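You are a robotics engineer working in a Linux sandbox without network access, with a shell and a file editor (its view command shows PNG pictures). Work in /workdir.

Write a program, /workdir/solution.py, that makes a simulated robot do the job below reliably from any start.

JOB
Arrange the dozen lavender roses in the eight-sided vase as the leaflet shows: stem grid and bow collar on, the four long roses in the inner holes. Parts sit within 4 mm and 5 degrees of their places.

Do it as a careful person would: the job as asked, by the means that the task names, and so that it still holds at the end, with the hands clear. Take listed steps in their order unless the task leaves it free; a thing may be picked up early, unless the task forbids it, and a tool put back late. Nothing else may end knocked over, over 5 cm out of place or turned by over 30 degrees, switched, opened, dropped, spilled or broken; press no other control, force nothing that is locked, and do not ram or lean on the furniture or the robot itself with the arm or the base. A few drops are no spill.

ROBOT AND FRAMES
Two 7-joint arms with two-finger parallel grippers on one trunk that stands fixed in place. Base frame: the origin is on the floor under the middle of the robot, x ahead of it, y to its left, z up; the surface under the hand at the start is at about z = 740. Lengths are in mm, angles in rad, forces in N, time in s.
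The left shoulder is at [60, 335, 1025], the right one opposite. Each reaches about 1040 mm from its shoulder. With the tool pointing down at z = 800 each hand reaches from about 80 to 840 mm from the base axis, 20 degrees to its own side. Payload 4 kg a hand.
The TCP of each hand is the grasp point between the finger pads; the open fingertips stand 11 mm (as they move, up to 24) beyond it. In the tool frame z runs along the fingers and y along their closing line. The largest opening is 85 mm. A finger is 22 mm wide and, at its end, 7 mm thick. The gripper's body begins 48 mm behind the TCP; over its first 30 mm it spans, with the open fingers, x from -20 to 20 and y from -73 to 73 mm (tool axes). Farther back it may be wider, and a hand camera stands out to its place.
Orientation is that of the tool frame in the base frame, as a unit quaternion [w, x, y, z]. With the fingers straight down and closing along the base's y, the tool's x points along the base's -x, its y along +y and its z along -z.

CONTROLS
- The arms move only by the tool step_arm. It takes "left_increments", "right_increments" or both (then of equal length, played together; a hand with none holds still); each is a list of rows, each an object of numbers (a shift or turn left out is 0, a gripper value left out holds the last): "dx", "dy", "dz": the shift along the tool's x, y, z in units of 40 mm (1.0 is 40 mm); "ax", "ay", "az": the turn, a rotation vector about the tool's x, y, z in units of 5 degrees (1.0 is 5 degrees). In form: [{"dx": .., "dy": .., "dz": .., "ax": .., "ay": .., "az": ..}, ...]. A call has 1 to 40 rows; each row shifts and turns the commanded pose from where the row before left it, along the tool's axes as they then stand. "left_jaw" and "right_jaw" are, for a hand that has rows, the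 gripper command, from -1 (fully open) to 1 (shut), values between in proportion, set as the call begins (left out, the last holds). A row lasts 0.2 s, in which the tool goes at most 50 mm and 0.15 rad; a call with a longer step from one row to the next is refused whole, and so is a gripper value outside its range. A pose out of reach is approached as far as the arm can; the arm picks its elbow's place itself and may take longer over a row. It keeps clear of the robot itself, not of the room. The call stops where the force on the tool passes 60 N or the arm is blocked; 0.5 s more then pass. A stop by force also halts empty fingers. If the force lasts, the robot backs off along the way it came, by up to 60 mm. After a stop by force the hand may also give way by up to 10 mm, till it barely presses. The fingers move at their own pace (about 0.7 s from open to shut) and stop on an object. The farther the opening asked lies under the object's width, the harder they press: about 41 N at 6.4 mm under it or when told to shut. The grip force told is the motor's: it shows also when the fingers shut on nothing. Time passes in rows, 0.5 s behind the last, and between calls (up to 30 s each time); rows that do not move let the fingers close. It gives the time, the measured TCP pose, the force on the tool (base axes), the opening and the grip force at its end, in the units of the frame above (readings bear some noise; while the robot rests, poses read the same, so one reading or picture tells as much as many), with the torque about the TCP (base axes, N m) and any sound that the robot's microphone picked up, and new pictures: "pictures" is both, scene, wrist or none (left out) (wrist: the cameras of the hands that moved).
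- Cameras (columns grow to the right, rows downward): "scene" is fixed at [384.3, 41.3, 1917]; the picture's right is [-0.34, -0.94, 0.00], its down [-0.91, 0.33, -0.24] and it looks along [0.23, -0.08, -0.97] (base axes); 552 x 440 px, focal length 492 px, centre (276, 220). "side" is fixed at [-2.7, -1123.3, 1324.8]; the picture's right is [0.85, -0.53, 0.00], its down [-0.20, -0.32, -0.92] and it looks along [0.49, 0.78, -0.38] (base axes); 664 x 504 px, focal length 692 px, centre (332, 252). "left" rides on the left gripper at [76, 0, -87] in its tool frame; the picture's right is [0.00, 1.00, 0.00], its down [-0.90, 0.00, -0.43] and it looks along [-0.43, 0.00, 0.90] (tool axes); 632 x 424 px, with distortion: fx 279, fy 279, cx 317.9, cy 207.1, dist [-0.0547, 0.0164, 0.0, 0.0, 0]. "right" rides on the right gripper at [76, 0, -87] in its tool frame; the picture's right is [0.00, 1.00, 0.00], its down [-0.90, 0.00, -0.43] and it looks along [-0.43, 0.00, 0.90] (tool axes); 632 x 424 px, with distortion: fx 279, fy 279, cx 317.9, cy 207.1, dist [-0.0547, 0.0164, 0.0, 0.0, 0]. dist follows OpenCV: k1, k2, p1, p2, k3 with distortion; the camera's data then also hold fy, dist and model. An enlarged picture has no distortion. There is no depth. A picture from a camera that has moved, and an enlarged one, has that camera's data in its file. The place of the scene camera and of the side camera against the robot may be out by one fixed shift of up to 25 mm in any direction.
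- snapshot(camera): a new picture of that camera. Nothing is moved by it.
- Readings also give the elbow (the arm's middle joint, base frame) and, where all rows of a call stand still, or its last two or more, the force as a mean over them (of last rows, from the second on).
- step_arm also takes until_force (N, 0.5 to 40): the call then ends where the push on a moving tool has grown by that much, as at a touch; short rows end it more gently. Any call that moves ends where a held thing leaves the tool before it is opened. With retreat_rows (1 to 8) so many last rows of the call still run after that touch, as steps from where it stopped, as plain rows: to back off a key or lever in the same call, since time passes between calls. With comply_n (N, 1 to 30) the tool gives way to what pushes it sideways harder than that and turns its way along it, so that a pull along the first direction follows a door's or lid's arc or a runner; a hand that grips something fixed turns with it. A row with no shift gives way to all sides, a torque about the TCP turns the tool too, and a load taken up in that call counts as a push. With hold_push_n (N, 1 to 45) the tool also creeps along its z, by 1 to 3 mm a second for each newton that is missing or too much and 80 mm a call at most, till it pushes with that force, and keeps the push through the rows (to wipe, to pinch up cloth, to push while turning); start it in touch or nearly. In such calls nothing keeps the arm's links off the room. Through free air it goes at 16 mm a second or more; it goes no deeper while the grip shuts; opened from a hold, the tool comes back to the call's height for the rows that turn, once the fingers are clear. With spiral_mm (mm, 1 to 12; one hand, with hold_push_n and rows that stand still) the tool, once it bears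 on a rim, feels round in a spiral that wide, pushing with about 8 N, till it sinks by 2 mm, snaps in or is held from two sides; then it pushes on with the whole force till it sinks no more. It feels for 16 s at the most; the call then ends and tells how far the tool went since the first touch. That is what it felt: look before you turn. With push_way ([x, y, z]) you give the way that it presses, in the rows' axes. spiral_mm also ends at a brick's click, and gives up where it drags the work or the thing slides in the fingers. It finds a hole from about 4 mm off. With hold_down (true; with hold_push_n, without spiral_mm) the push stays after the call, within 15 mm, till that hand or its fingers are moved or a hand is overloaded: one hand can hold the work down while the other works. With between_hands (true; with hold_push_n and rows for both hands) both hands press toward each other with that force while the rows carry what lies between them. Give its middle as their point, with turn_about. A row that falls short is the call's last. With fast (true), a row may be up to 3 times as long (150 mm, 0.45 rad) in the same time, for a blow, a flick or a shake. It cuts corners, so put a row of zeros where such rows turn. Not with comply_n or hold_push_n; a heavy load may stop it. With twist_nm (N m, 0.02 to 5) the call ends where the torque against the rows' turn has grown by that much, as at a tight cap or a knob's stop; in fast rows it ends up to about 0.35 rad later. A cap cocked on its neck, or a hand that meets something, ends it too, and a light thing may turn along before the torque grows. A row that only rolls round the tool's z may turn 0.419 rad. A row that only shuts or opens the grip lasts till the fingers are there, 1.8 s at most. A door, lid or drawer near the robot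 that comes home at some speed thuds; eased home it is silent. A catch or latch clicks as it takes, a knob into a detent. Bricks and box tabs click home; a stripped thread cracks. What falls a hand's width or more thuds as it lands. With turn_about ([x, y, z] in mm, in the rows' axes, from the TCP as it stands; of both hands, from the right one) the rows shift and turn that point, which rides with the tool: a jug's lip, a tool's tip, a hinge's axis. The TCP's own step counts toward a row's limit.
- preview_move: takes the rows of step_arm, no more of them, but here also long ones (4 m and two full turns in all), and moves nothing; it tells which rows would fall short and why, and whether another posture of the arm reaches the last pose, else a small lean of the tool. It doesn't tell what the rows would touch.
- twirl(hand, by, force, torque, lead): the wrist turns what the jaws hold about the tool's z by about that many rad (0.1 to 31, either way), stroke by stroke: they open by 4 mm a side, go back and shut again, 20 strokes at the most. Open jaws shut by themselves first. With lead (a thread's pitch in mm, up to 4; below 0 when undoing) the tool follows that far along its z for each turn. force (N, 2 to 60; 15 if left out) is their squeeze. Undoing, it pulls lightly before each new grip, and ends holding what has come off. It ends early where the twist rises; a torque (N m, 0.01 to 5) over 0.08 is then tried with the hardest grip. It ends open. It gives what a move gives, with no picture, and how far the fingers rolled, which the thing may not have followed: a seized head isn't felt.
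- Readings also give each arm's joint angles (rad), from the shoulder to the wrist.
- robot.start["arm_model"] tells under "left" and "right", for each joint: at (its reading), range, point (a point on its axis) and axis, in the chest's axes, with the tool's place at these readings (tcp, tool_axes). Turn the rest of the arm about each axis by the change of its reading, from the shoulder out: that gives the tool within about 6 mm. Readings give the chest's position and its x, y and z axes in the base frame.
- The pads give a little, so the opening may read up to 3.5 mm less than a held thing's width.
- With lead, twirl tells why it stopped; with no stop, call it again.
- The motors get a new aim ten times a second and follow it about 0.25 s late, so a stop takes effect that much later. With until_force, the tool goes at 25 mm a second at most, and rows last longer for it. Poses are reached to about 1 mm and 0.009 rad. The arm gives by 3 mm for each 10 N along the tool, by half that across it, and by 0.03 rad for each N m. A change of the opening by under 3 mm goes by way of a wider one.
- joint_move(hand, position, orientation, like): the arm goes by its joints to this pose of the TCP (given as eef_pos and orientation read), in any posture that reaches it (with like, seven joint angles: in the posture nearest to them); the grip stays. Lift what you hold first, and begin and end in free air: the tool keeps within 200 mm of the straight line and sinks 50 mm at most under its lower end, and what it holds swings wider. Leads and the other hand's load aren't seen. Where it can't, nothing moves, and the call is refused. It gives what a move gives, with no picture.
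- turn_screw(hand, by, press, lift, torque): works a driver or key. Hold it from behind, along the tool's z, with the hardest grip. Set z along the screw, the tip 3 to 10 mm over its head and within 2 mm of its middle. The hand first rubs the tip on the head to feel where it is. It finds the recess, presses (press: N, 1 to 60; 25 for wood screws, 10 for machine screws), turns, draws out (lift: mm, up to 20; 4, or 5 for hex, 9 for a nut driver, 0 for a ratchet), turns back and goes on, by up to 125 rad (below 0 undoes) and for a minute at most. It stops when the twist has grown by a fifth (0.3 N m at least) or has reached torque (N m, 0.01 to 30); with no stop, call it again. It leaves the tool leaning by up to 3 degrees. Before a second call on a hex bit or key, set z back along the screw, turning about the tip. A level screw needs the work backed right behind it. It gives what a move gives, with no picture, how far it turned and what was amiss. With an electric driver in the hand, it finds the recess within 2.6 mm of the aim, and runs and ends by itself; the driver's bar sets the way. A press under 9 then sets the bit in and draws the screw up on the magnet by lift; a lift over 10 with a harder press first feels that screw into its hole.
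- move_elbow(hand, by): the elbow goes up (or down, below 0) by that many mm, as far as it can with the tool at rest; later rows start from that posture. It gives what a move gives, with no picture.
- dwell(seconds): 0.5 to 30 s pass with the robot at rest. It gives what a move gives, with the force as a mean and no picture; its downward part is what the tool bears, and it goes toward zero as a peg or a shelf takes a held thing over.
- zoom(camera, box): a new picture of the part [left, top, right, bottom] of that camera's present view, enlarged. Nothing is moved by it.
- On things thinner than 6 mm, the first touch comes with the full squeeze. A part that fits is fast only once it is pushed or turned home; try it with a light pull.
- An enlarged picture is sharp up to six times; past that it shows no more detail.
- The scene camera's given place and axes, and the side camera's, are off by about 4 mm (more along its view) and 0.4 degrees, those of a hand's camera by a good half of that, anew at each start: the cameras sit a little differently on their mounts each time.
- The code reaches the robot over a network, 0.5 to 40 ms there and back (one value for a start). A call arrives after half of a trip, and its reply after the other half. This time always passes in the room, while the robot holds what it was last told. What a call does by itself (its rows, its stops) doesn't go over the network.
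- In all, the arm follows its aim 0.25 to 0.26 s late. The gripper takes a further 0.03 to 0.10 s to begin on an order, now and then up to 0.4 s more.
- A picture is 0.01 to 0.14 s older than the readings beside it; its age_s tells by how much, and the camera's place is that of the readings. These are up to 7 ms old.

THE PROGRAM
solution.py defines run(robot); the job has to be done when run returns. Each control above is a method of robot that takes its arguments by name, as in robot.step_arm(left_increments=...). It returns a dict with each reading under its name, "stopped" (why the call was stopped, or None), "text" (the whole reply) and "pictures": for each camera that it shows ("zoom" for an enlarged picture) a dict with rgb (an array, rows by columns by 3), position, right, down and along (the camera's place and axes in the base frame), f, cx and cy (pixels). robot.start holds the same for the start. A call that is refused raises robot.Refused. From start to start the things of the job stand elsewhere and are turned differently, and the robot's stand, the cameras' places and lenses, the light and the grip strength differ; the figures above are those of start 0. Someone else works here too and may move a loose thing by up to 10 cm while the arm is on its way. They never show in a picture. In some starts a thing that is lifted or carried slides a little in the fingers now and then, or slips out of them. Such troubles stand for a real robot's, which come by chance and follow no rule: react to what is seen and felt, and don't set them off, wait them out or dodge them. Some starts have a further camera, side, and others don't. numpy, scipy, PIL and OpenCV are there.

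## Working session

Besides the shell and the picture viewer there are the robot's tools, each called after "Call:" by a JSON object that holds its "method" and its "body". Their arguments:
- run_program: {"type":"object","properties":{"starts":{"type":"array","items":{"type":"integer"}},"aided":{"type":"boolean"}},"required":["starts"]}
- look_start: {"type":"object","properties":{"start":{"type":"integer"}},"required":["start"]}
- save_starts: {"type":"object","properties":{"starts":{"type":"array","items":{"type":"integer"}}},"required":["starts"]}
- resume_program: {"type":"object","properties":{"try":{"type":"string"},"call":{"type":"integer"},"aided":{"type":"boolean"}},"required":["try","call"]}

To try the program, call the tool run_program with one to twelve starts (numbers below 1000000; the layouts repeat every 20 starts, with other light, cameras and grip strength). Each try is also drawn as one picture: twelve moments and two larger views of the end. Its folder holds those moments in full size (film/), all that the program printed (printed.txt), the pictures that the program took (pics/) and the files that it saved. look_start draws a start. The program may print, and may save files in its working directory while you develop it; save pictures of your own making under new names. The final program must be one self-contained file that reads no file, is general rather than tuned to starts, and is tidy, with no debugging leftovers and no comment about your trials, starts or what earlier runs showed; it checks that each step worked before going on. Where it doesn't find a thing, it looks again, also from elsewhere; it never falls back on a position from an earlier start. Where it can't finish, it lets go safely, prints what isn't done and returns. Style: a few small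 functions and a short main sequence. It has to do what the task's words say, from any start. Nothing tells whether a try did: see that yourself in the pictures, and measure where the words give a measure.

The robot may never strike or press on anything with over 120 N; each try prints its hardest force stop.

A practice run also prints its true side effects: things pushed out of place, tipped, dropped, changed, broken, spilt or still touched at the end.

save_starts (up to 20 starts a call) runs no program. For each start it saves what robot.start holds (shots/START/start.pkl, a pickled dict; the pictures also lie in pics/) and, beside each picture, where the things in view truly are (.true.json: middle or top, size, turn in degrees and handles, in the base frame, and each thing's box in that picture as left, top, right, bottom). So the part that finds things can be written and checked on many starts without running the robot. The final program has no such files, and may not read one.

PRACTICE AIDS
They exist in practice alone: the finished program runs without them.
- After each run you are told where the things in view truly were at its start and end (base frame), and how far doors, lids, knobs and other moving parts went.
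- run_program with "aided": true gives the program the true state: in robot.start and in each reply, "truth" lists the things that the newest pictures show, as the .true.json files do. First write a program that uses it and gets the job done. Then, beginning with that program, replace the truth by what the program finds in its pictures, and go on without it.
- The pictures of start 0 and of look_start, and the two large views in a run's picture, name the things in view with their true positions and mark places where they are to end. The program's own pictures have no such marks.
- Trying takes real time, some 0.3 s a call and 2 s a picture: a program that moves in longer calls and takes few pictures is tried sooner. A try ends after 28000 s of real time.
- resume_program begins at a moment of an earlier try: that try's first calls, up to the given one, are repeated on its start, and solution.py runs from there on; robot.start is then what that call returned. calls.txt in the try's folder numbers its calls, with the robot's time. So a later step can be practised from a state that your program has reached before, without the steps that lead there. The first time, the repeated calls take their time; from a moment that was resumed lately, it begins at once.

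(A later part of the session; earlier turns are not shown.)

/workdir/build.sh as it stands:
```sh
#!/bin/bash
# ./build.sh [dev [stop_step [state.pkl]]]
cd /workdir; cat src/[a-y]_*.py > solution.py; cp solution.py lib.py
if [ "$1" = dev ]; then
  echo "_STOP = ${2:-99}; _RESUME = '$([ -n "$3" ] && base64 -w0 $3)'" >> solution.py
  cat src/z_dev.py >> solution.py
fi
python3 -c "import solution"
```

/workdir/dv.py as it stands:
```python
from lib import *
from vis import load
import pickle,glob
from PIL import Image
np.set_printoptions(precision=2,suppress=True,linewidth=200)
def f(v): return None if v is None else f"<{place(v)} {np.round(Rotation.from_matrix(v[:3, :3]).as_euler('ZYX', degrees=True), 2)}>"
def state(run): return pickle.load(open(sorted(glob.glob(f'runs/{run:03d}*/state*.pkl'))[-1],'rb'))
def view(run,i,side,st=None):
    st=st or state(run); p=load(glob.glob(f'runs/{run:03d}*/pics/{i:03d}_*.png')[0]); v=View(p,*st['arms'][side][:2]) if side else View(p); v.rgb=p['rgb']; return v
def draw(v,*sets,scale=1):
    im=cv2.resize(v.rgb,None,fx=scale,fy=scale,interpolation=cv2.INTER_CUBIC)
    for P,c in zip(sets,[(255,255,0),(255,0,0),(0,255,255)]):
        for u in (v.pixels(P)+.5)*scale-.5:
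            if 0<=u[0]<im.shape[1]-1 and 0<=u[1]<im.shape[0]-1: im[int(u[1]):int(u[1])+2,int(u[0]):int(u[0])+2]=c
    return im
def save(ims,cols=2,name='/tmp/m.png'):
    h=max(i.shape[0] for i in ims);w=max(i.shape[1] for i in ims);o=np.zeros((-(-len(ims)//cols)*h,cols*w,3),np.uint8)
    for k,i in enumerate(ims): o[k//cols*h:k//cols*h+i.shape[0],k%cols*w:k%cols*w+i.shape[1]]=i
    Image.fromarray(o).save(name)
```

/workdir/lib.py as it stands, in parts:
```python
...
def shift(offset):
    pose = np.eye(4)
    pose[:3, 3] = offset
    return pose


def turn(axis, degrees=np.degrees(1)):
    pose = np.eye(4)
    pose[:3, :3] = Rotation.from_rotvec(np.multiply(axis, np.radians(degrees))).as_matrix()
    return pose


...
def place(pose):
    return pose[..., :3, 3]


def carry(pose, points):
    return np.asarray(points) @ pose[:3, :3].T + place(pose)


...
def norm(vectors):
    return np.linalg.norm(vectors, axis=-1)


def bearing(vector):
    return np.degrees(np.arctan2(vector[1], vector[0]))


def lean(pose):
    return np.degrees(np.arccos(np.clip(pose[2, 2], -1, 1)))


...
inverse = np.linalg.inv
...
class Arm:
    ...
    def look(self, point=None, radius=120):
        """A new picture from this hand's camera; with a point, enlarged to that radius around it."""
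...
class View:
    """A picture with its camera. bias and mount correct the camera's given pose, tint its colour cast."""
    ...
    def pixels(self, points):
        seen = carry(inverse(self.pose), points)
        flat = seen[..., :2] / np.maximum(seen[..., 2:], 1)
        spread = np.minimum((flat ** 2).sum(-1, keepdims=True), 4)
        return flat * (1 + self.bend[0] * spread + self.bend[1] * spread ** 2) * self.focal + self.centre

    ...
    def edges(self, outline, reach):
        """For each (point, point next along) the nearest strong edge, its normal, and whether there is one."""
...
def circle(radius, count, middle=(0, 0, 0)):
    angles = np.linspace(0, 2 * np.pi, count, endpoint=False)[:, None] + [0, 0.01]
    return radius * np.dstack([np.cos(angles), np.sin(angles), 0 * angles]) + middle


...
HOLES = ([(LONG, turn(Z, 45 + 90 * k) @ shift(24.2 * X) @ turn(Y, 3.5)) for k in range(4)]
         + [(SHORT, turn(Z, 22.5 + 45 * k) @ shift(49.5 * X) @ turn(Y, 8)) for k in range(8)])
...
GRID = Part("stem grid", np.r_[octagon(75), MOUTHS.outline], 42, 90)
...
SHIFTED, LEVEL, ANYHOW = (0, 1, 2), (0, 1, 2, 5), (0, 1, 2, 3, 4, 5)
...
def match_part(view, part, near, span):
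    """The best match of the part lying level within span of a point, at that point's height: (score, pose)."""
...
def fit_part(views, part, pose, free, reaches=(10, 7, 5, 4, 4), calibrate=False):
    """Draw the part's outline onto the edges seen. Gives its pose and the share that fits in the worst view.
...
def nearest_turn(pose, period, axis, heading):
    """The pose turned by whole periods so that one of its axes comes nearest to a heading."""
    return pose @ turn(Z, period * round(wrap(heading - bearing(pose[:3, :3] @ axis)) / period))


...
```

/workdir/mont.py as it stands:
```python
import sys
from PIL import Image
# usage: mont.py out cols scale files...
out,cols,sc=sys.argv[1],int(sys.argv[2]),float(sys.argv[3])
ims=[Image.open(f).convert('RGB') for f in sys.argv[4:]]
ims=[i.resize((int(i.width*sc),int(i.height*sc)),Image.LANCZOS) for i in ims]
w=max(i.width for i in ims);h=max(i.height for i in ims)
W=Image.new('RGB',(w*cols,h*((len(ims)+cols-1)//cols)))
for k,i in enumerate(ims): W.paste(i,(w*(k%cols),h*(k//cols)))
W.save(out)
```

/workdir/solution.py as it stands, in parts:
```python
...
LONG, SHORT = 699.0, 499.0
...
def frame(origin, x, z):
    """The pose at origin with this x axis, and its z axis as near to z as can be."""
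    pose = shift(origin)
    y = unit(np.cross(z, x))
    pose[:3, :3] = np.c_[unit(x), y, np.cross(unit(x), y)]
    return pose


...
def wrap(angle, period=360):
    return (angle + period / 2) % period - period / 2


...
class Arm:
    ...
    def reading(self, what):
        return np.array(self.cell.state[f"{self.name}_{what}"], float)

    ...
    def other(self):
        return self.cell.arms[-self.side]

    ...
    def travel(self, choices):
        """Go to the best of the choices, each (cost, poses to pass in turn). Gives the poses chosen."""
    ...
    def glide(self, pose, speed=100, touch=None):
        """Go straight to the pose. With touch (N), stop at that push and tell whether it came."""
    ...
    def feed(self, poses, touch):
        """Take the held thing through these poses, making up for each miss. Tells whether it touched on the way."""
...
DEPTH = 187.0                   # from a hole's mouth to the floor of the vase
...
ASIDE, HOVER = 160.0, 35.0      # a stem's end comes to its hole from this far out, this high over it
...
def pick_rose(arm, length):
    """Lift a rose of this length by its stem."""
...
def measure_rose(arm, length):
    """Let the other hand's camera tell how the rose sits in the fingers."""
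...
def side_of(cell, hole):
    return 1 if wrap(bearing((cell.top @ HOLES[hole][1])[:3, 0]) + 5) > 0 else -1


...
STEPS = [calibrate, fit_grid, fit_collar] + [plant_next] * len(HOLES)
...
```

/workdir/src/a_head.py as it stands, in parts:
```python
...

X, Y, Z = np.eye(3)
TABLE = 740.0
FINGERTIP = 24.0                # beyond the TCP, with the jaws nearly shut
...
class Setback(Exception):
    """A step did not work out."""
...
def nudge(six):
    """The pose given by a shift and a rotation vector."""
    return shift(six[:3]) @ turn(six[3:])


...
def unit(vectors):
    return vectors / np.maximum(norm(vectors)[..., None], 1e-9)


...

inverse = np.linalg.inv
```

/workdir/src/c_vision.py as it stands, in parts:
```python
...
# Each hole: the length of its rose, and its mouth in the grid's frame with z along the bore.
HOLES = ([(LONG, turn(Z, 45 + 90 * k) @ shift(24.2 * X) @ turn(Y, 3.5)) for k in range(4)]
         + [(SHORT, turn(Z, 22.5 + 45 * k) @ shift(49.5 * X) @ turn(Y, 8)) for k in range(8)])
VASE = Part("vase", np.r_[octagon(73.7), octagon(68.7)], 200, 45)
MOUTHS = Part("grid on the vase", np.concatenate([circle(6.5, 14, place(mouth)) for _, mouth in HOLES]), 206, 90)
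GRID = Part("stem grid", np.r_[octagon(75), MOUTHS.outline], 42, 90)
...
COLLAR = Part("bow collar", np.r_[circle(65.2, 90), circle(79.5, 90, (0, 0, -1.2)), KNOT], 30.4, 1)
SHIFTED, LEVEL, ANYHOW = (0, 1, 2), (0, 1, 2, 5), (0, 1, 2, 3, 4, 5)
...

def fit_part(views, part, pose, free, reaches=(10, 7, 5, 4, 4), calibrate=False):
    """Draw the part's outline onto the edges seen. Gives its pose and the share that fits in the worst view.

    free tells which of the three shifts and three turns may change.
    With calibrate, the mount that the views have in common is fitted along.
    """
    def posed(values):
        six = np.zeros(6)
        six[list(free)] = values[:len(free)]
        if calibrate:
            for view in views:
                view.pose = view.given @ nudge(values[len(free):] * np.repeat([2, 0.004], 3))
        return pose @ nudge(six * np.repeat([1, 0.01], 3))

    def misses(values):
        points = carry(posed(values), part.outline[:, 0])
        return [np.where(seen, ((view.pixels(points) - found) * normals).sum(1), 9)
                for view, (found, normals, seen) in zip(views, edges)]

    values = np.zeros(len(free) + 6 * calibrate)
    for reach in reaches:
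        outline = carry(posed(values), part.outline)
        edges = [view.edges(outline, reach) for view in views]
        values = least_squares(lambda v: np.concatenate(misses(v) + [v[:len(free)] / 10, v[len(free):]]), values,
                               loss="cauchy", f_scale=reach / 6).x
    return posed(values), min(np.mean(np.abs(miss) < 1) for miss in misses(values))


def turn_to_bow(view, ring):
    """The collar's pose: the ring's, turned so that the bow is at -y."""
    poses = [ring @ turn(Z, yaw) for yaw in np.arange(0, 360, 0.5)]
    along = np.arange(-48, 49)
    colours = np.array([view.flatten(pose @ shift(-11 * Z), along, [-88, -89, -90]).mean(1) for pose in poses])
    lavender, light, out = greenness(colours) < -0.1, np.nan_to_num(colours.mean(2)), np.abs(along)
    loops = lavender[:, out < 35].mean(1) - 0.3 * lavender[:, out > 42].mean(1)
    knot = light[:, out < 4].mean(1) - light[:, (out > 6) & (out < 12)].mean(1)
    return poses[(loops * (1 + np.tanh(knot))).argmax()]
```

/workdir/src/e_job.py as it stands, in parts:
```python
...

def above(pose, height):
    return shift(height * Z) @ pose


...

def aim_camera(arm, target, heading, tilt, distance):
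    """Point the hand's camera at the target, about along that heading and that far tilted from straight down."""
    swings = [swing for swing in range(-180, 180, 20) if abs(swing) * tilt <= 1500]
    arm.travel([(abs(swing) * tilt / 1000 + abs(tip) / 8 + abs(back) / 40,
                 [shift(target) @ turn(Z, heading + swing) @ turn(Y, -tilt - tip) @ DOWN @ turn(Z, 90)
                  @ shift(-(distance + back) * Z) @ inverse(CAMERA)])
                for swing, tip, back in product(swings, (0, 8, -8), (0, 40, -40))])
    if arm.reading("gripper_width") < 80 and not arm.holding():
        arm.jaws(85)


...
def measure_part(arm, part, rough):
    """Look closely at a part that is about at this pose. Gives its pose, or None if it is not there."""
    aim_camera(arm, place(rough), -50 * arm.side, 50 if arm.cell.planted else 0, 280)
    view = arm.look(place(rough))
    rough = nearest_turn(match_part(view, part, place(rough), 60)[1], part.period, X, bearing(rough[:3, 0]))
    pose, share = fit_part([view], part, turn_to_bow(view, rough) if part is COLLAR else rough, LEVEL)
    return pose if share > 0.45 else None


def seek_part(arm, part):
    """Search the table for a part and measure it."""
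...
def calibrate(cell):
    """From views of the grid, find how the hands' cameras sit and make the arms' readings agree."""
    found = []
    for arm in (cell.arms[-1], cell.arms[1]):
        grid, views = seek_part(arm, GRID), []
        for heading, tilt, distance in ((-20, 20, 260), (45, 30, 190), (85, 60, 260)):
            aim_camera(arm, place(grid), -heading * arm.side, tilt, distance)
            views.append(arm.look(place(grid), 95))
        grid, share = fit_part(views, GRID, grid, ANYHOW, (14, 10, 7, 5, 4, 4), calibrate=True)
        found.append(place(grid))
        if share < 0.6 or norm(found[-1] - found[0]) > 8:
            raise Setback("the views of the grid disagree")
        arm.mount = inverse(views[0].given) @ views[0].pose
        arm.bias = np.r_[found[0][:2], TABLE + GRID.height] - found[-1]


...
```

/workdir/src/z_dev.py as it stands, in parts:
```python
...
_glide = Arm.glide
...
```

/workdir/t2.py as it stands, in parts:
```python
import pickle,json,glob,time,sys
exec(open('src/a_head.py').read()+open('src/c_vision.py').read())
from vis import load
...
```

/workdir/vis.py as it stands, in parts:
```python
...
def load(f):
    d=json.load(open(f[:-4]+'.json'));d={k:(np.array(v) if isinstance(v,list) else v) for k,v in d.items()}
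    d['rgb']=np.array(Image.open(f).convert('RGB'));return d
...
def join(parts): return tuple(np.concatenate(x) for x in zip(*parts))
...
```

```bash
cd /workdir && cat > t9.py <<'EOF'
from dv import *
import sys
def loadcal(run,arm):
    D=[d for d in pickle.load(open(f'runs/{run}/cal.pkl','rb')) if d['arm']==arm]
    t=[d for d in D if d['truth']][0]['truth'][0]
    g0=shift([*t['centre'][:2],782])@turn(Z,t['yaw']+90)
    out=[]
    for d in D:
        v=View(d['pic']); v.rgb=d['pic']['rgb']; d['v']=v
        if d['tag'][0]=='bore': out[-1]['bore']=v; continue
        r=nearest_turn(match_part(v,GRID,place(g0),20)[1],90,X,bearing(g0[:3,0]))
        p,s=fit_part([v],GRID,r,ANYHOW,(14,10,7,5,4,4,3))
        d['own']=p; d['share']=s; d['edges']=v.edges(carry(p,GRID.outline),3)
        out.append(d)
    return g0,out
def bundle(g0,D,use,prior=1e-3):
    # params: grid6, mount6, focal, cx, cy, scale
    def unpack(x):
        p=np.zeros(17); p[use]=x; return p
    def res(x,each=False):
        p=unpack(x); g=shift(p[:3])@g0@turn(p[3:6],1); R=[]
        for d in D:
            v=d['v']; pose=v.given@shift(p[6:9])@turn(p[9:12],1)
            P=GRID.outline[:,0].copy(); P[:112]*=1+p[15]/100; P[112:112+56]*=1+p[16]/100
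            s=carry(inverse(pose),carry(g,P)); px=(s[:,:2]/s[:,2:]*(1+p[12]/100)+p[13:15]/279)*v.focal+v.centre
            fo,n,seen=d['edges']; R.append(((px-fo)*n).sum(1)[seen])
        return R if each else np.concatenate(R+[x*prior])
    r=least_squares(res,np.zeros(len(use)),loss='soft_l1',f_scale=.5)
    return unpack(r.x),np.array([np.median(np.abs(e)) for e in res(r.x,True)])
if __name__=='__main__':
  for run in('019_start1','019_start0'):
    for arm in('right','left'):
        g0,D=loadcal(run,arm); print(run,arm,f(g0),np.array([d['share'] for d in D]))
        for name,use in(('mount',range(12)),('+f',range(13)),('+fc',range(15)),('+sc',list(range(12))+[15,16])):
            p,m=bundle(g0,D,list(use)); print(' ',name,p,'\n       ',m.mean().round(3),m)
EOF
python3 t9.py
```

```text
019_start1 right <[292. 140. 782.] [22.  0.  0.]> [1.   0.99 0.94 1.   0.99 0.97 0.95 1.   1.   1.   1.   0.99 0.99 1.   0.97 0.9 ]
  mount [-0.71 -0.57 -0.16 -0.02  0.07  0.42 -0.42  0.49 -0.79  0.07 -0.2   0.19  0.    0.    0.    0.    0.  ] 
        0.455 [0.28 0.31 0.37 0.41 0.29 1.5  0.34 0.51 0.32 0.3  0.56 0.24 0.38 0.82 0.36 0.29]
  +f [-0.72 -0.57 -0.16 -0.03  0.07  0.42 -0.42  0.49 -0.98  0.07 -0.2   0.19  0.09  0.    0.    0.    0.  ] 
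        0.454 [0.29 0.31 0.38 0.41 0.29 1.49 0.34 0.49 0.32 0.29 0.56 0.24 0.38 0.82 0.37 0.28]
  +fc [-0.71 -0.57 -0.18 -0.04  0.06  0.45 -0.45  0.45 -1.09 -0.17 -0.09  0.16  0.15  0.54  1.16  0.    0.  ] 
        0.449 [0.31 0.3  0.37 0.37 0.27 1.47 0.36 0.51 0.33 0.27 0.58 0.23 0.4  0.8  0.38 0.24]
  +sc [-0.71 -0.58 -0.16 -0.03  0.06  0.42 -0.44  0.49 -1.02  0.07 -0.2   0.19  0.    0.    0.    0.14 -0.02] 
        0.45 [0.29 0.3  0.37 0.4  0.28 1.48 0.33 0.51 0.32 0.3  0.56 0.25 0.41 0.8  0.36 0.26]
019_start1 left <[292. 140. 782.] [22.  0.  0.]> [1.   1.   0.99 0.98 0.97 0.98 0.9  1.   1.   1.   1.   0.99 1.   0.99 0.97]
  mount [-0.23  0.5   0.86  0.02  0.11  0.67 -0.74 -0.55  3.26  0.13 -0.2  -0.1   0.    0.    0.    0.    0.  ] 
        0.4 [0.33 0.19 0.24 0.2  0.59 0.2  0.4  0.25 0.56 0.31 0.33 0.67 0.23 0.87 0.63]
  +f [-0.24  0.49  0.81  0.05  0.08  0.66 -0.74 -0.55  2.27  0.13 -0.2  -0.08  0.45  0.    0.    0.    0.  ] 
        0.386 [0.31 0.19 0.26 0.18 0.58 0.16 0.42 0.18 0.56 0.29 0.31 0.65 0.24 0.87 0.58]
  +fc [-0.24  0.5   0.79  0.04  0.07  0.69 -0.8  -0.61  2.17 -0.15 -0.02 -0.11  0.5   0.85  1.38  0.    0.  ] 
        0.377 [0.32 0.17 0.26 0.2  0.57 0.16 0.39 0.18 0.59 0.3  0.31 0.63 0.24 0.78 0.55]
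  +sc [-0.23  0.5   0.87  0.03  0.09  0.65 -0.75 -0.54  2.75  0.13 -0.2  -0.08  0.    0.    0.    0.28  0.21] 
        0.378 [0.32 0.18 0.27 0.19 0.57 0.19 0.41 0.21 0.57 0.32 0.33 0.62 0.26 0.76 0.44]
019_start0 right <[391. -12. 782.] [20.  0.  0.]> [0.96 0.92 0.88 0.96 0.94 0.98 0.94 0.97 0.96 0.99 0.99 0.96 0.97 0.97 0.91 0.88]
  mount [ 1.44  0.16 -0.44  0.03 -0.03 -0.11 -0.73  0.93 -1.49 -0.03 -0.09  0.08  0.    0.    0.    0.    0.  ] 
        0.267 [0.44 0.2  0.45 0.29 0.21 0.18 0.33 0.21 0.18 0.25 0.18 0.19 0.18 0.53 0.22 0.24]
  +f [ 1.44  0.16 -0.44  0.02 -0.02 -0.11 -0.74  0.93 -1.84 -0.03 -0.09  0.07  0.16  0.    0.    0.    0.  ] 
        0.265 [0.46 0.2  0.46 0.28 0.22 0.17 0.33 0.18 0.17 0.24 0.19 0.19 0.18 0.52 0.21 0.24]
  +fc [ 1.44  0.16 -0.48  0.   -0.02 -0.11 -0.73  0.89 -1.89 -0.2  -0.11  0.07  0.19 -0.06  0.85  0.    0.  ] 
        0.262 [0.46 0.2  0.43 0.28 0.22 0.17 0.35 0.16 0.17 0.23 0.18 0.2  0.18 0.52 0.23 0.22]
  +sc [ 1.45  0.16 -0.44  0.02 -0.02 -0.11 -0.75  0.92 -1.75 -0.03 -0.09  0.08  0.    0.    0.    0.15  0.14] 
        0.262 [0.44 0.2  0.43 0.29 0.21 0.17 0.35 0.18 0.17 0.24 0.18 0.19 0.18 0.53 0.2  0.23]
019_start0 left <[391. -12. 782.] [20.  0.  0.]> [0.96 0.95 0.97 0.95 0.93 0.93 0.9  0.99 0.96 0.98 0.95 0.89 0.95 0.99 0.87]
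  mount [ 0.37 -1.09  1.3  -0.09  0.07 -0.03 -0.36  1.19 -6.   -0.26  0.02 -0.18  0.    0.    0.    0.    0.  ] 
        0.309 [0.25 0.24 0.45 0.25 0.31 0.22 0.42 0.27 0.22 0.42 0.21 0.51 0.33 0.15 0.39]
  +f [ 0.37 -1.1   1.28 -0.06  0.06 -0.03 -0.36  1.21 -6.85 -0.26  0.02 -0.17  0.4   0.    0.    0.    0.  ] 
        0.308 [0.24 0.25 0.46 0.27 0.35 0.2  0.4  0.21 0.21 0.45 0.21 0.52 0.32 0.16 0.37]
  +fc [ 0.37 -1.1   1.23 -0.04  0.05 -0.03 -0.37  1.15 -6.97 -0.5   0.06 -0.17  0.46  0.17  1.17  0.    0.  ] 
        0.303 [0.24 0.25 0.48 0.24 0.36 0.2  0.4  0.2  0.18 0.45 0.19 0.51 0.34 0.18 0.35]
  +sc [ 0.37 -1.09  1.34 -0.08  0.06 -0.03 -0.36  1.2  -6.48 -0.26  0.02 -0.18  0.    0.    0.    0.26 -0.04] 
        0.303 [0.24 0.27 0.42 0.24 0.32 0.22 0.42 0.22 0.22 0.44 0.21 0.53 0.35 0.17 0.29]
```

```bash
cd /workdir && cat > t10.py <<'EOF'
from t9 import *
from itertools import combinations
S=[]
for run in('019_start1','019_start0'):
    for arm in('right','left'):
        g0,D=loadcal(run,arm); p,_=bundle(g0,D,list(range(12))); S.append((g0,D,p))
        sd=1 if arm=='left' else -1
        print(run,arm,' '.join('%s:%d/%d/%d'%(d['tag'][0],-sd*bearing(-(d['v'].given@turn(Z,180))[:3,1]),180-lean(d['v'].given),norm(place(d['v'].given)-place(g0))) for d in D))
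pickle.dump(S,open('/tmp/S.pkl','wb'))
ims=[]
for g0,D,p in S:
    g=shift(p[:3])@g0@turn(p[3:6],1)
    for d in D:
        if 'bore' in d:
            v=d['bore']; v.pose=v.given@shift(p[6:9])@turn(p[9:12],1); m=g@HOLES[d['tag'][1]][1]
            # nearest hole to picture centre
            k=np.argmin([norm(v.pixels(place(g@h))-np.array(v.rgb.shape[1::-1])/2) for _,h in HOLES]); m=g@HOLES[k][1]
            print(k, carry(inverse(m),place(v.pose)))
            ims.append(draw(v,carry(g,circle(6.5,40,place(HOLES[k][1]))[:,0]),carry(m,circle(4,20,(0,0,-42))[:,0]),carry(g,np.linspace(place(HOLES[k][1])*.8,[0,0,0],30)))[60:360,166:466])
save(ims,4)
EOF
python3 t10.py
```

```text
019_start1 right -60:-59/14/298 -20:-19/19/259 -20:-19/34/189 20:20/22/178 45:24/29/189 45:45/45/330 85:84/51/260 85:25/14/399 85:25/22/189 130:109/48/269 130:129/14/299 175:175/14/238 175:135/27/320 220:-140/15/248 all:-112/3/200 all:-95/8/210
019_start1 left -60:-59/14/304 -20:-20/19/265 -20:-20/35/195 20:19/22/186 45:24/29/195 45:44/37/336 85:105/59/263 85:85/15/405 85:124/15/194 130:129/14/305 175:174/14/245 175:134/27/325 220:-160/15/254 all:122/3/207 all:64/8/217
019_start0 right -60:-60/15/297 -20:-19/19/256 -20:-20/35/186 20:19/22/176 45:25/30/186 45:44/44/325 85:85/60/257 85:84/14/397 85:125/15/188 130:109/47/269 130:130/14/298 175:-125/15/198 175:134/26/319 220:-140/14/248 all:-95/3/199 all:-97/8/209
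019_start0 left -60:-40/14/297 -20:-19/20/257 -20:-20/34/187 20:20/22/176 45:25/30/186 45:44/45/324 85:85/59/254 85:85/14/395 85:105/14/185 130:129/14/296 175:-125/15/197 175:135/27/315 220:-139/15/247 all:-95/3/199 all:-92/7/210
1 [ -0.31   2.15 198.95]
6 [ -1.62   1.35 198.84]
0 [ -1.74   1.22 200.65]
8 [  2.19  -0.68 200.77]
1 [ -1.83   0.09 198.96]
6 [ -1.73  -0.83 199.09]
0 [ -1.06  -1.91 201.19]
8 [  0.86   2.12 201.53]
```

View /tmp/m.png

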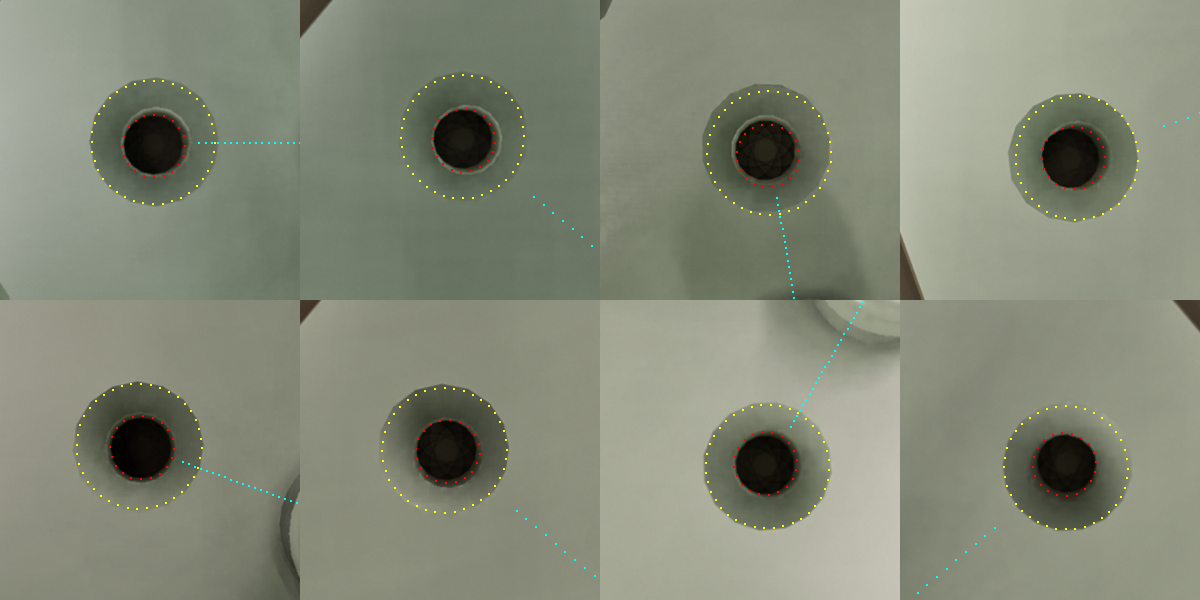

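```bash
cd /workdir && cat > t11.py <<'EOF'
from t9 import *
from itertools import combinations
S=pickle.load(open('/tmp/S.pkl','rb'))
def circ(v,pose,r0,reach):
    x=np.array([0,0,r0])
    for _ in range(3):
        fo,n,seen=v.edges(carry(pose,circle(x[2],60,(x[0],x[1],0))),reach)
        x=least_squares(lambda x:((v.pixels(carry(pose,circle(x[2],60,(x[0],x[1],0))[:,0]))-fo)*n).sum(1)[seen],x,loss='soft_l1').x
    return x
for g0,D,p in S:
    g=shift(p[:3])@g0@turn(p[3:6],1)
    for d in D:
        if 'bore' in d:
            v=d['bore']; v.pose=v.given@shift(p[6:9])@turn(p[9:12],1); k=d['tag'][1]; t=3.5 if k<4 else 8
            m=g@HOLES[k][1]@turn(Y,-t)
            a=circ(v,m,6.5,8); b=circ(v,m@shift([-42*np.tan(np.radians(t)),0,-42]),3.8,6)
            print(k,a,b,'tilt',t+np.degrees((a[0]-b[0])/42),'tang',np.degrees((a[1]-b[1])/42))
tags=[d['tag'] for d in S[1][1] if d['tag'][0]!='all']
def quick(g0,D):
    def res(x):
        g=shift(x[:3])@g0@turn(Z,x[3]); R=[]
        for d in D:
            v=d['v']; pose=v.given@shift(x[4:7])@turn(x[7:],1); s=carry(inverse(pose)@g,GRID.outline[::3,0]); px=s[:,:2]/s[:,2:]*v.focal+v.centre
            fo,n,seen=d['edges']; R.append(((px-fo[::3])*n[::3]).sum(1)[seen[::3]])
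        return np.concatenate(R+[W*x[4:]/[1.5,1.5,4,.2,.2,.2],[W*x[2]]])
    return least_squares(res,np.zeros(10),loss='soft_l1',f_scale=.5).x
for W in(1,4):
  R=[]
  for c in combinations(tags,4):
    if np.random.default_rng(hash(c)%2**31).random()>.3: continue
    E=[]
    for g0,D,p in S:
        x=quick(g0,[d for d in D if d['tag'] in c]); E.append([norm(x[:3]-p[:3]),norm(x[4:7]-p[6:9]),norm(x[7:]-p[9:12])])
    R.append((np.max(E,0),c))
  R.sort(key=lambda r:r[0]@[1,1,4])
  print(W,'median',R[len(R)//2])
  for r in R[:8]: print(r)
EOF
time python3 t11.py
```

```text
1 [-0.1  -0.08  6.7 ] [ 0.07 -0.15  3.69] tilt 3.266270653520126 tang 0.0920450100921092
6 [-0.02 -0.04  6.78] [ 0.16 -0.07  3.68] tilt 7.761914367945071 tang 0.04273340694723529
0 [0.57 0.26 6.7 ] [0.78 0.2  3.72] tilt 3.2145689049136488 tang 0.08652773096846118
8 [ 0.4  -0.17  6.76] [ 0.36 -0.11  3.65] tilt 8.05027905866888 tang -0.08381237026715366
1 [0.08 0.06 6.7 ] [0.1  0.07 3.74] tilt 3.474849591421054 tang -0.016547111657156333
6 [0.14 0.03 6.76] [0.2  0.01 3.72] tilt 7.905741217488904 tang 0.02903401605977327
0 [-0.02 -0.05  6.68] [0.2  0.02 3.67] tilt 3.201468143680864 tang -0.08760608614587066
8 [0.18 0.01 6.71] [ 0.2  -0.09  3.65] tilt 7.966563185084833 tang 0.13964295421113285
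1 median (array([0.73, 2.29, 0.45]), ((45, 30, 190), (45, 45, 330), (85, 60, 260), (130, 15, 300)))
(array([0.39, 0.67, 0.2 ]), ((20, 15, 180), (85, 60, 260), (85, 15, 190), (130, 15, 300)))
(array([0.36, 0.7 , 0.2 ]), ((20, 15, 180), (45, 30, 190), (85, 60, 260), (85, 15, 400)))
(array([0.31, 0.66, 0.24]), ((20, 15, 180), (45, 30, 190), (85, 60, 260), (175, 15, 200)))
(array([0.58, 0.88, 0.19]), ((-20, 35, 190), (85, 60, 260), (85, 15, 400), (85, 15, 190)))
(array([0.34, 0.72, 0.29]), ((20, 15, 180), (85, 60, 260), (85, 15, 190), (175, 15, 200)))
(array([0.52, 1.01, 0.18]), ((-60, 15, 300), (-20, 35, 190), (45, 45, 330), (85, 15, 190)))
(array([0.28, 0.65, 0.34]), ((20, 15, 180), (85, 60, 260), (175, 15, 200), (175, 35, 280)))
(array([0.58, 1.04, 0.19]), ((-60, 15, 300), (85, 60, 260), (85, 15, 400), (175, 15, 200)))
4 median (array([1.34, 1.58, 0.2 ]), ((-20, 20, 260), (20, 15, 180), (85, 15, 400), (130, 15, 300)))
(array([0.33, 0.56, 0.22]), ((20, 15, 180), (85, 60, 260), (175, 15, 200), (175, 35, 280)))
(array([0.43, 0.62, 0.2 ]), ((-20, 35, 190), (20, 15, 180), (85, 60, 260), (85, 15, 190)))
(array([0.48, 0.62, 0.21]), ((20, 15, 180), (85, 60, 260), (85, 15, 190), (175, 15, 200)))
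(array([0.44, 0.51, 0.24]), ((20, 15, 180), (45, 30, 190), (85, 60, 260), (175, 15, 200)))
(array([0.46, 0.71, 0.2 ]), ((20, 15, 180), (45, 30, 190), (85, 60, 260), (85, 15, 400)))
(array([0.48, 0.68, 0.21]), ((-20, 35, 190), (20, 15, 180), (85, 60, 260), (175, 35, 280)))
(array([0.51, 0.7 , 0.21]), ((20, 15, 180), (85, 60, 260), (130, 15, 300), (175, 35, 280)))
(array([0.48, 0.79, 0.21]), ((-20, 35, 190), (85, 15, 400), (85, 15, 190), (175, 15, 200)))
real	0m40.754s
user	0m40.684s
sys	0m0.232s
```

```bash
cd /workdir && P=runs/018_start1/pics; python3 - <<'EOF'
from PIL import Image
import json
P='runs/018_start1/'
Image.open(P+'film/10_647s.png').crop((130,0,340,190)).resize((632,572),Image.LANCZOS).crop((0,0,632,500)).save('/tmp/a.png')
Image.open(P+'pics/371_left.png').rotate(180).save('/tmp/b.png')
s=Image.open(P+'pics/443_side.png'); print(s.size); s.save('/tmp/c.png')
print([ (t['name'],t['size']) for t in json.load(open('shots/1/pics/000_scene.true.json'))][:9] if 1 else 0)
EOF
python3 mont.py /tmp/m.png 2 1 /tmp/a.png /tmp/b.png /tmp/c.png $P/354_right.png
```

```text
(664, 504)Traceback (most recent call last):
  File "<stdin>", line 7, in <module>
TypeError: string indices must be integers, not 'str'
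```

View /tmp/m.png

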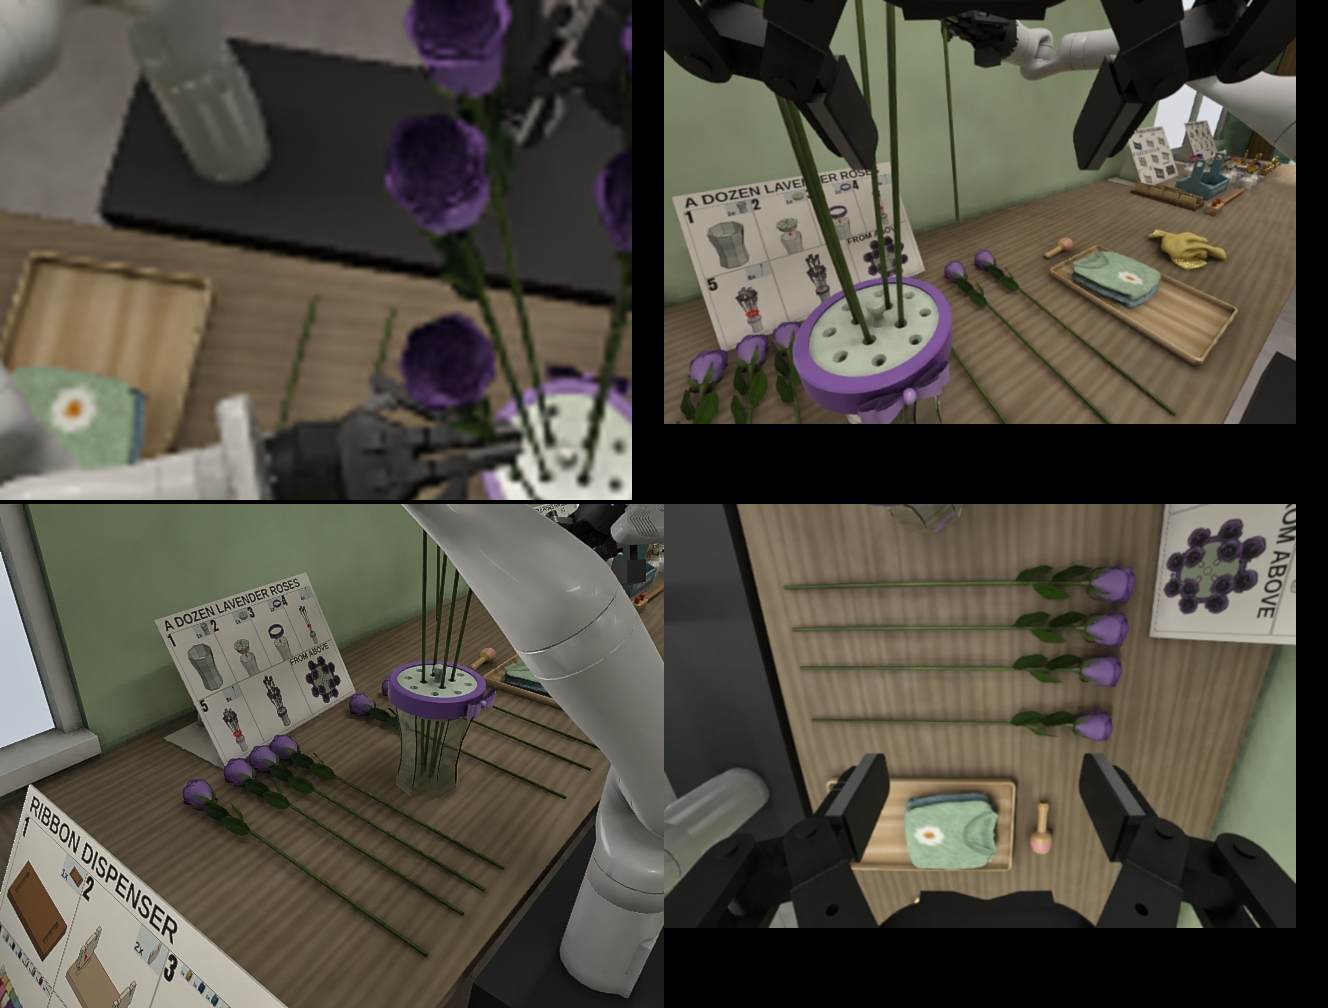

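```bash
cd /workdir && python3 - <<'EOF'
import re
s=open('src/c_vision.py').read()
a=s.index('def fit_part('); b=s.index('def turn_to_bow')
s=s[:a]+'''def fit_part(views, part, pose, free, reaches=(10, 7, 5, 4, 4)):
    """Draw the part's outline onto the edges seen. Gives its pose and the share that fits in the worst view.

    free tells which of the three shifts and three turns may change.
    """
    def posed(values):
        six = np.zeros(6)
        six[list(free)] = values
        return pose @ nudge(six * np.repeat([1, 0.01], 3))

    def misses(values):
        points = carry(posed(values), part.outline[:, 0])
        return [np.where(seen, ((view.pixels(points) - found) * normals).sum(1), 9)
                for view, (found, normals, seen) in zip(views, edges)]

    values = np.zeros(len(free))
    for reach in reaches:
        edges = [view.edges(carry(posed(values), part.outline), reach) for view in views]
        values = least_squares(lambda v: np.concatenate(misses(v) + [v / 10]), values,
                               loss="cauchy", f_scale=reach / 6).x
    return posed(values), min(np.mean(np.abs(miss) < 1) for miss in misses(values))


def fit_mount(views, grids):
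    """How a camera must sit for the grid poses seen in its views to be one: (mount, grid, worst miss in mm)."""
    holes = np.array([place(mouth) for _, mouth in HOLES])
    seen = [carry(inverse(view.pose) @ grid, holes) for view, grid in zip(views, grids)]

    def posed(values):
        return nudge(values[:6] * [2, 2, 4, 0.004, 0.004, 0.004]), shift(values[6:9]) @ turn(Z, values[9])

    def misses(values):
        mount, grid = posed(values)
        return np.cross([carry(inverse(view.given @ mount) @ grid, holes) for view in views], unit(np.array(seen)))

    start = np.r_[np.zeros(6), place(grids[0]), bearing(grids[0][:3, 0])]
    values = least_squares(lambda v: np.r_[misses(v).ravel(), 0.4 * v[:6]], start).x
    return *posed(values), norm(misses(values)).max()


'''+s[b:]
s=s.replace('turn(Y, 3.5)','turn(Y, 3.4)').replace('turn(Y, 8))','turn(Y, 7.9))').replace('circle(6.5, 14','circle(6.7, 14').replace('shift(49.5 * X)','shift(49.6 * X)')
s=s.replace('''    return poses[(loops * (1 + np.tanh(knot))).argmax()]
''','''    return poses[(loops * (1 + np.tanh(knot))).argmax()]


def see_part(view, part, rough, free=LEVEL):
    """The exact pose of a part that is roughly at this one, and the share of its outline that fits."""
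    rough = nearest_turn(match_part(view, part, place(rough), 60)[1], part.period, X, bearing(rough[:3, 0]))
    return fit_part([view], part, turn_to_bow(view, rough) if part is COLLAR else rough, free, (14, 10, 7, 5, 4, 3))
''')
open('src/c_vision.py','w').write(s)
s=open('src/e_job.py').read()
a=s.index('def above('); b=s.index('def aim_camera')
geo=s[a:b]; s=s[:a]+s[b:]
h=open('src/a_head.py').read()
h=h.replace('inverse = np.linalg.inv\n\n\n',geo).replace('X, Y, Z = np.eye(3)\n','inverse = np.linalg.inv\nX, Y, Z = np.eye(3)\n')
open('src/a_head.py','w').write(h)
s=s.replace('''    view = arm.look(place(rough))
    rough = nearest_turn(match_part(view, part, place(rough), 60)[1], part.period, X, bearing(rough[:3, 0]))
    pose, share = fit_part([view], part, turn_to_bow(view, rough) if part is COLLAR else rough, LEVEL)
''','''    pose, share = see_part(arm.look(place(rough)), part, rough)
''')
a=s.index('        grid, views = seek_part(arm, GRID), []'); b=s.index('        arm.bias = np.r_[found')
s=s[:a]+'''        grid, views = seek_part(arm, GRID), []
        for heading, tilt, distance in ((-20, 35, 190), (20, 20, 180), (85, 15, 380), (135, 25, 230), (85, 60, 260)):
            aim_camera(arm, place(grid), -heading * arm.side, tilt, distance)
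            views.append(arm.look(place(grid), 95))
        mount, grid, miss = fit_mount(views, [see_part(view, GRID, grid, ANYHOW)[0] for view in views])
        found.append(place(grid))
        if miss > 2 or norm(found[-1] - found[0]) > 6:
            raise Setback("the views of the grid disagree")
        arm.mount = mount
'''+s[b:]
open('src/e_job.py','w').write(s)
EOF
./build.sh; cat > t12.py <<'EOF'
from t9 import *
S=pickle.load(open('/tmp/S.pkl','rb'))
for g0,D,p in S:
    V=[View(d['pic']) for d in D if d['tag'] in ((-20,35,190),(20,15,180),(85,15,400),(175,35,280),(85,60,260))]
    R=[see_part(v,GRID,g0@shift([2,2,4]),ANYHOW) for v in V]
    m,g,miss=fit_mount(V,[r[0] for r in R]); print(place(m)-p[6:9],np.degrees(Rotation.from_matrix(m[:3,:3]).as_rotvec())-p[9:12],place(g)-place(g0)-p[:3],miss,[round(r[1],2) for r in R])
EOF
python3 t12.py
```

```text
[ 0.16  0.34 -0.13] [-0.01 -0.05 -0.13] [0.13 0.09 0.23] 0.26697548325738557 [np.float64(0.94), np.float64(1.0), np.float64(0.94), np.float64(1.0), np.float64(0.98)]
[-0.63  0.4  -0.29] [0.02 0.11 0.08] [ 0.25 -0.19  0.4 ] 0.35527703068550937 [np.float64(0.99), np.float64(0.98), np.float64(0.9), np.float64(1.0), np.float64(0.99)]
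[-0.05 -0.    0.05] [ 0.02  0.01 -0.08] [ 0.01 -0.13 -0.14] 0.2474176883509716 [np.float64(0.89), np.float64(0.96), np.float64(0.93), np.float64(0.98), np.float64(0.97)]
[ 1.05 -1.86  4.44] [ 0.02 -0.16  0.39] [ 0.16  0.71 -4.16] 2.150768037023693 [np.float64(0.91), np.float64(0.94), np.float64(0.49), np.float64(0.99), np.float64(0.88)]
```

```bash
cd /workdir && python3 - <<'EOF'
s=open('src/c_vision.py').read()
a=s.index('    rough = nearest_turn(match_part')
s=s[:a]+'''    fits = []
    for rise in (0, -7, 7):
        pose = nearest_turn(match_part(view, part, place(rough) + rise * Z, 60)[1], part.period, X, bearing(rough[:, 0]))
        fits.append(fit_part([view], part, turn_to_bow(view, pose) if part is COLLAR else pose, free))
    return max(fits, key=lambda fit: fit[1])


'''
open('src/c_vision.py','w').write(s)
EOF
./build.sh; python3 t12.py
cat > exp4.py <<'EOF'

def probe(cell):
    arm = cell.arms[-1]
    pick_rose(arm, SHORT)
    holes = [h for h in range(4, 12) if side_of(cell, h) < 0]
    holes.sort(key=lambda h: -(cell.top @ HOLES[h][1])[0, 0])
    def dw():
        cell.state = cell.robot.dwell(seconds=3); R = arm.pose[:3, :3]
        return np.r_[arm.reading("wrist_force") @ R, arm.reading("ft_torque") @ R * 100]
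    for hole, off in [(holes[0], (0, 0)), (holes[0], (0, 2)), (holes[0], (0, -2)), (holes[0], (2, 0)), (holes[0], (-2, 0)), (holes[1], (0, 0))]:
        length, mouth = HOLES[hole][0], arm.cell.top @ HOLES[hole][1]
        def stem(height, out):
            return frame(carry(mouth, height * Z), mouth[:3, 2], out)
        choices = []
        for heading in arm.side * np.arange(55, 140, 7):
            out = carry(turn(Z, heading), X)
            poses = [stem(height, out) @ inverse(arm.held) for height in np.linspace(HOVER, -DEPTH, 5)]
            choices.append((abs(wrap(heading - bearing(mouth[:3, 0]))) / 40, [shift(ASIDE * out) @ poses[0]] + poses))
        outside, hover = arm.travel(choices)[:2]
        out = unit(place(outside) - place(hover))
        measure_rose(arm, length)
        arm.glide(stem(HOVER, out) @ inverse(arm.held))
        S = lambda h: stem(h, out) @ shift([0, *off])
        print('PROBE', hole, off)
        arm.feed([S(20), S(6)], 4.5)
        arm.other.look(place(mouth), 30)
        base = dw()
        for h in (-10, -25, -40, -60, -90, -130, -170, -200):
            t = _glide(arm, S(h) @ inverse(arm.held), 25, 6)
            tip = inverse(stem(0, out)) @ arm.pose @ arm.held
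            print('   P', h, t, 'tip', place(tip), 'grip', carry(tip, [305, 0, 0]), 'FT', dw() - base)
            if t: break
        arm.glide(stem(HOVER, out) @ inverse(arm.held), 50)
        arm.glide(shift(ASIDE * out) @ arm.aim)
    measure_rose(arm, length)
STEPS[2:] = [probe]
EOF
./build.sh dev; cat exp4.py >> solution.py
```

```text
[ 0.16  0.34 -0.13] [-0.01 -0.05 -0.13] [0.12 0.09 0.22] 0.27323105873138914 [np.float64(0.91), np.float64(1.0), np.float64(0.94), np.float64(1.0), np.float64(0.98)]
[-0.63  0.4  -0.28] [0.02 0.11 0.09] [ 0.24 -0.19  0.39] 0.35604696290053967 [np.float64(0.95), np.float64(0.98), np.float64(0.9), np.float64(0.99), np.float64(0.99)]
[-0.06 -0.    0.06] [ 0.02  0.02 -0.08] [ 0.01 -0.13 -0.14] 0.2456742893580212 [np.float64(0.85), np.float64(0.95), np.float64(0.91), np.float64(0.96), np.float64(0.95)]
[0.79 0.02 0.2 ] [ 0.06 -0.13  0.17] [ 0.02  0.42 -0.23] 0.22398145440413672 [np.float64(0.88), np.float64(0.92), np.float64(0.89), np.float64(0.96), np.float64(0.85)]
```

Call:
{"method": "run_program", "body": {"starts": [1], "aided": true}}

```text
start 1: the program ran to its end; ended at 557 s after 269 calls; force stops 0; side effects: dz short is still touched; picture: runs/020_start1/film.png
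truly, at the start (base frame, mm): eight-sided vase middle [441.0, 143.0, 840.0], turned -86.0 degrees; stem grid middle [292.0, 140.0, 774.0], turned -68.0 degrees; bow collar middle [630.0, 140.0, 755.0], turned 90.0 degrees; long lavender rose middle [596.0, 512.0, 754.0], turned 180.0 degrees; long lavender rose middle [596.0, 423.0, 754.0], turned 180.0 degrees; long lavender rose middle [596.0, -143.0, 754.0], turned 180.0 degrees; long lavender rose middle [596.0, -232.0, 754.0], turned 180.0 degrees; short lavender rose middle [474.0, 468.0, 754.0], turned 0.0 degrees; short lavender rose middle [474.0, 378.0, 754.0], turned 0.0 degrees; short lavender rose middle [474.0, 318.0, 754.0], turned 0.0 degrees; short lavender rose middle [474.0, 258.0, 754.0], turned 0.0 degrees; short lavender rose middle [474.0, 22.0, 754.0], turned 0.0 degrees; short lavender rose middle [474.0, -38.0, 754.0], turned 0.0 degrees; short lavender rose middle [474.0, -98.0, 754.0], turned 0.0 degrees; short lavender rose middle [474.0, -188.0, 754.0], turned 0.0 degrees
truly, at the end (base frame, mm): eight-sided vase middle [441.0, 143.0, 840.0], turned -86.0 degrees; stem grid middle [441.0, 142.0, 938.0], turned -86.0 degrees; bow collar middle [630.0, 140.0, 755.0], turned 90.0 degrees; long lavender rose middle [596.0, 512.0, 754.0], turned 180.0 degrees; long lavender rose middle [596.0, 423.0, 754.0], turned 180.0 degrees; long lavender rose middle [596.0, -143.0, 754.0], turned 180.0 degrees; long lavender rose middle [596.0, -232.0, 754.0], turned 180.0 degrees; short lavender rose middle [474.0, 468.0, 754.0], turned 0.0 degrees; short lavender rose middle [474.0, 378.0, 754.0], turned 0.0 degrees; short lavender rose middle [474.0, 318.0, 754.0], turned 0.0 degrees;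 short lavender rose middle [474.0, 258.0, 754.0], turned 0.0 degrees; short lavender rose middle [474.0, 22.0, 754.0], turned 0.0 degrees; short lavender rose middle [556.0, -76.0, 1228.0], turned 117.0 degrees; short lavender rose middle [474.0, -98.0, 754.0], turned 0.0 degrees; short lavender rose middle [474.0, -188.0, 754.0], turned 0.0 degrees
74,22,754 y0 t87) short(556,-76,1228 y117 t7) short(474,-98,754 y0 t87) short(474,-188,754 y0 t87)
............................................................................................................................................................................................................................................................................................................................................................................................................................................................................................................................................................................................................................................................................................................................................................................................................................................................................................................................................................................................................................................................................................................................................................................................................................................................................................................................................................................................................................................................................................................................................................................................................................................................................................................................................................................................................................................................................................................................................................................................................................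....................................................................................................................................................................................................................................................................................................................................................................................................................................................................
```

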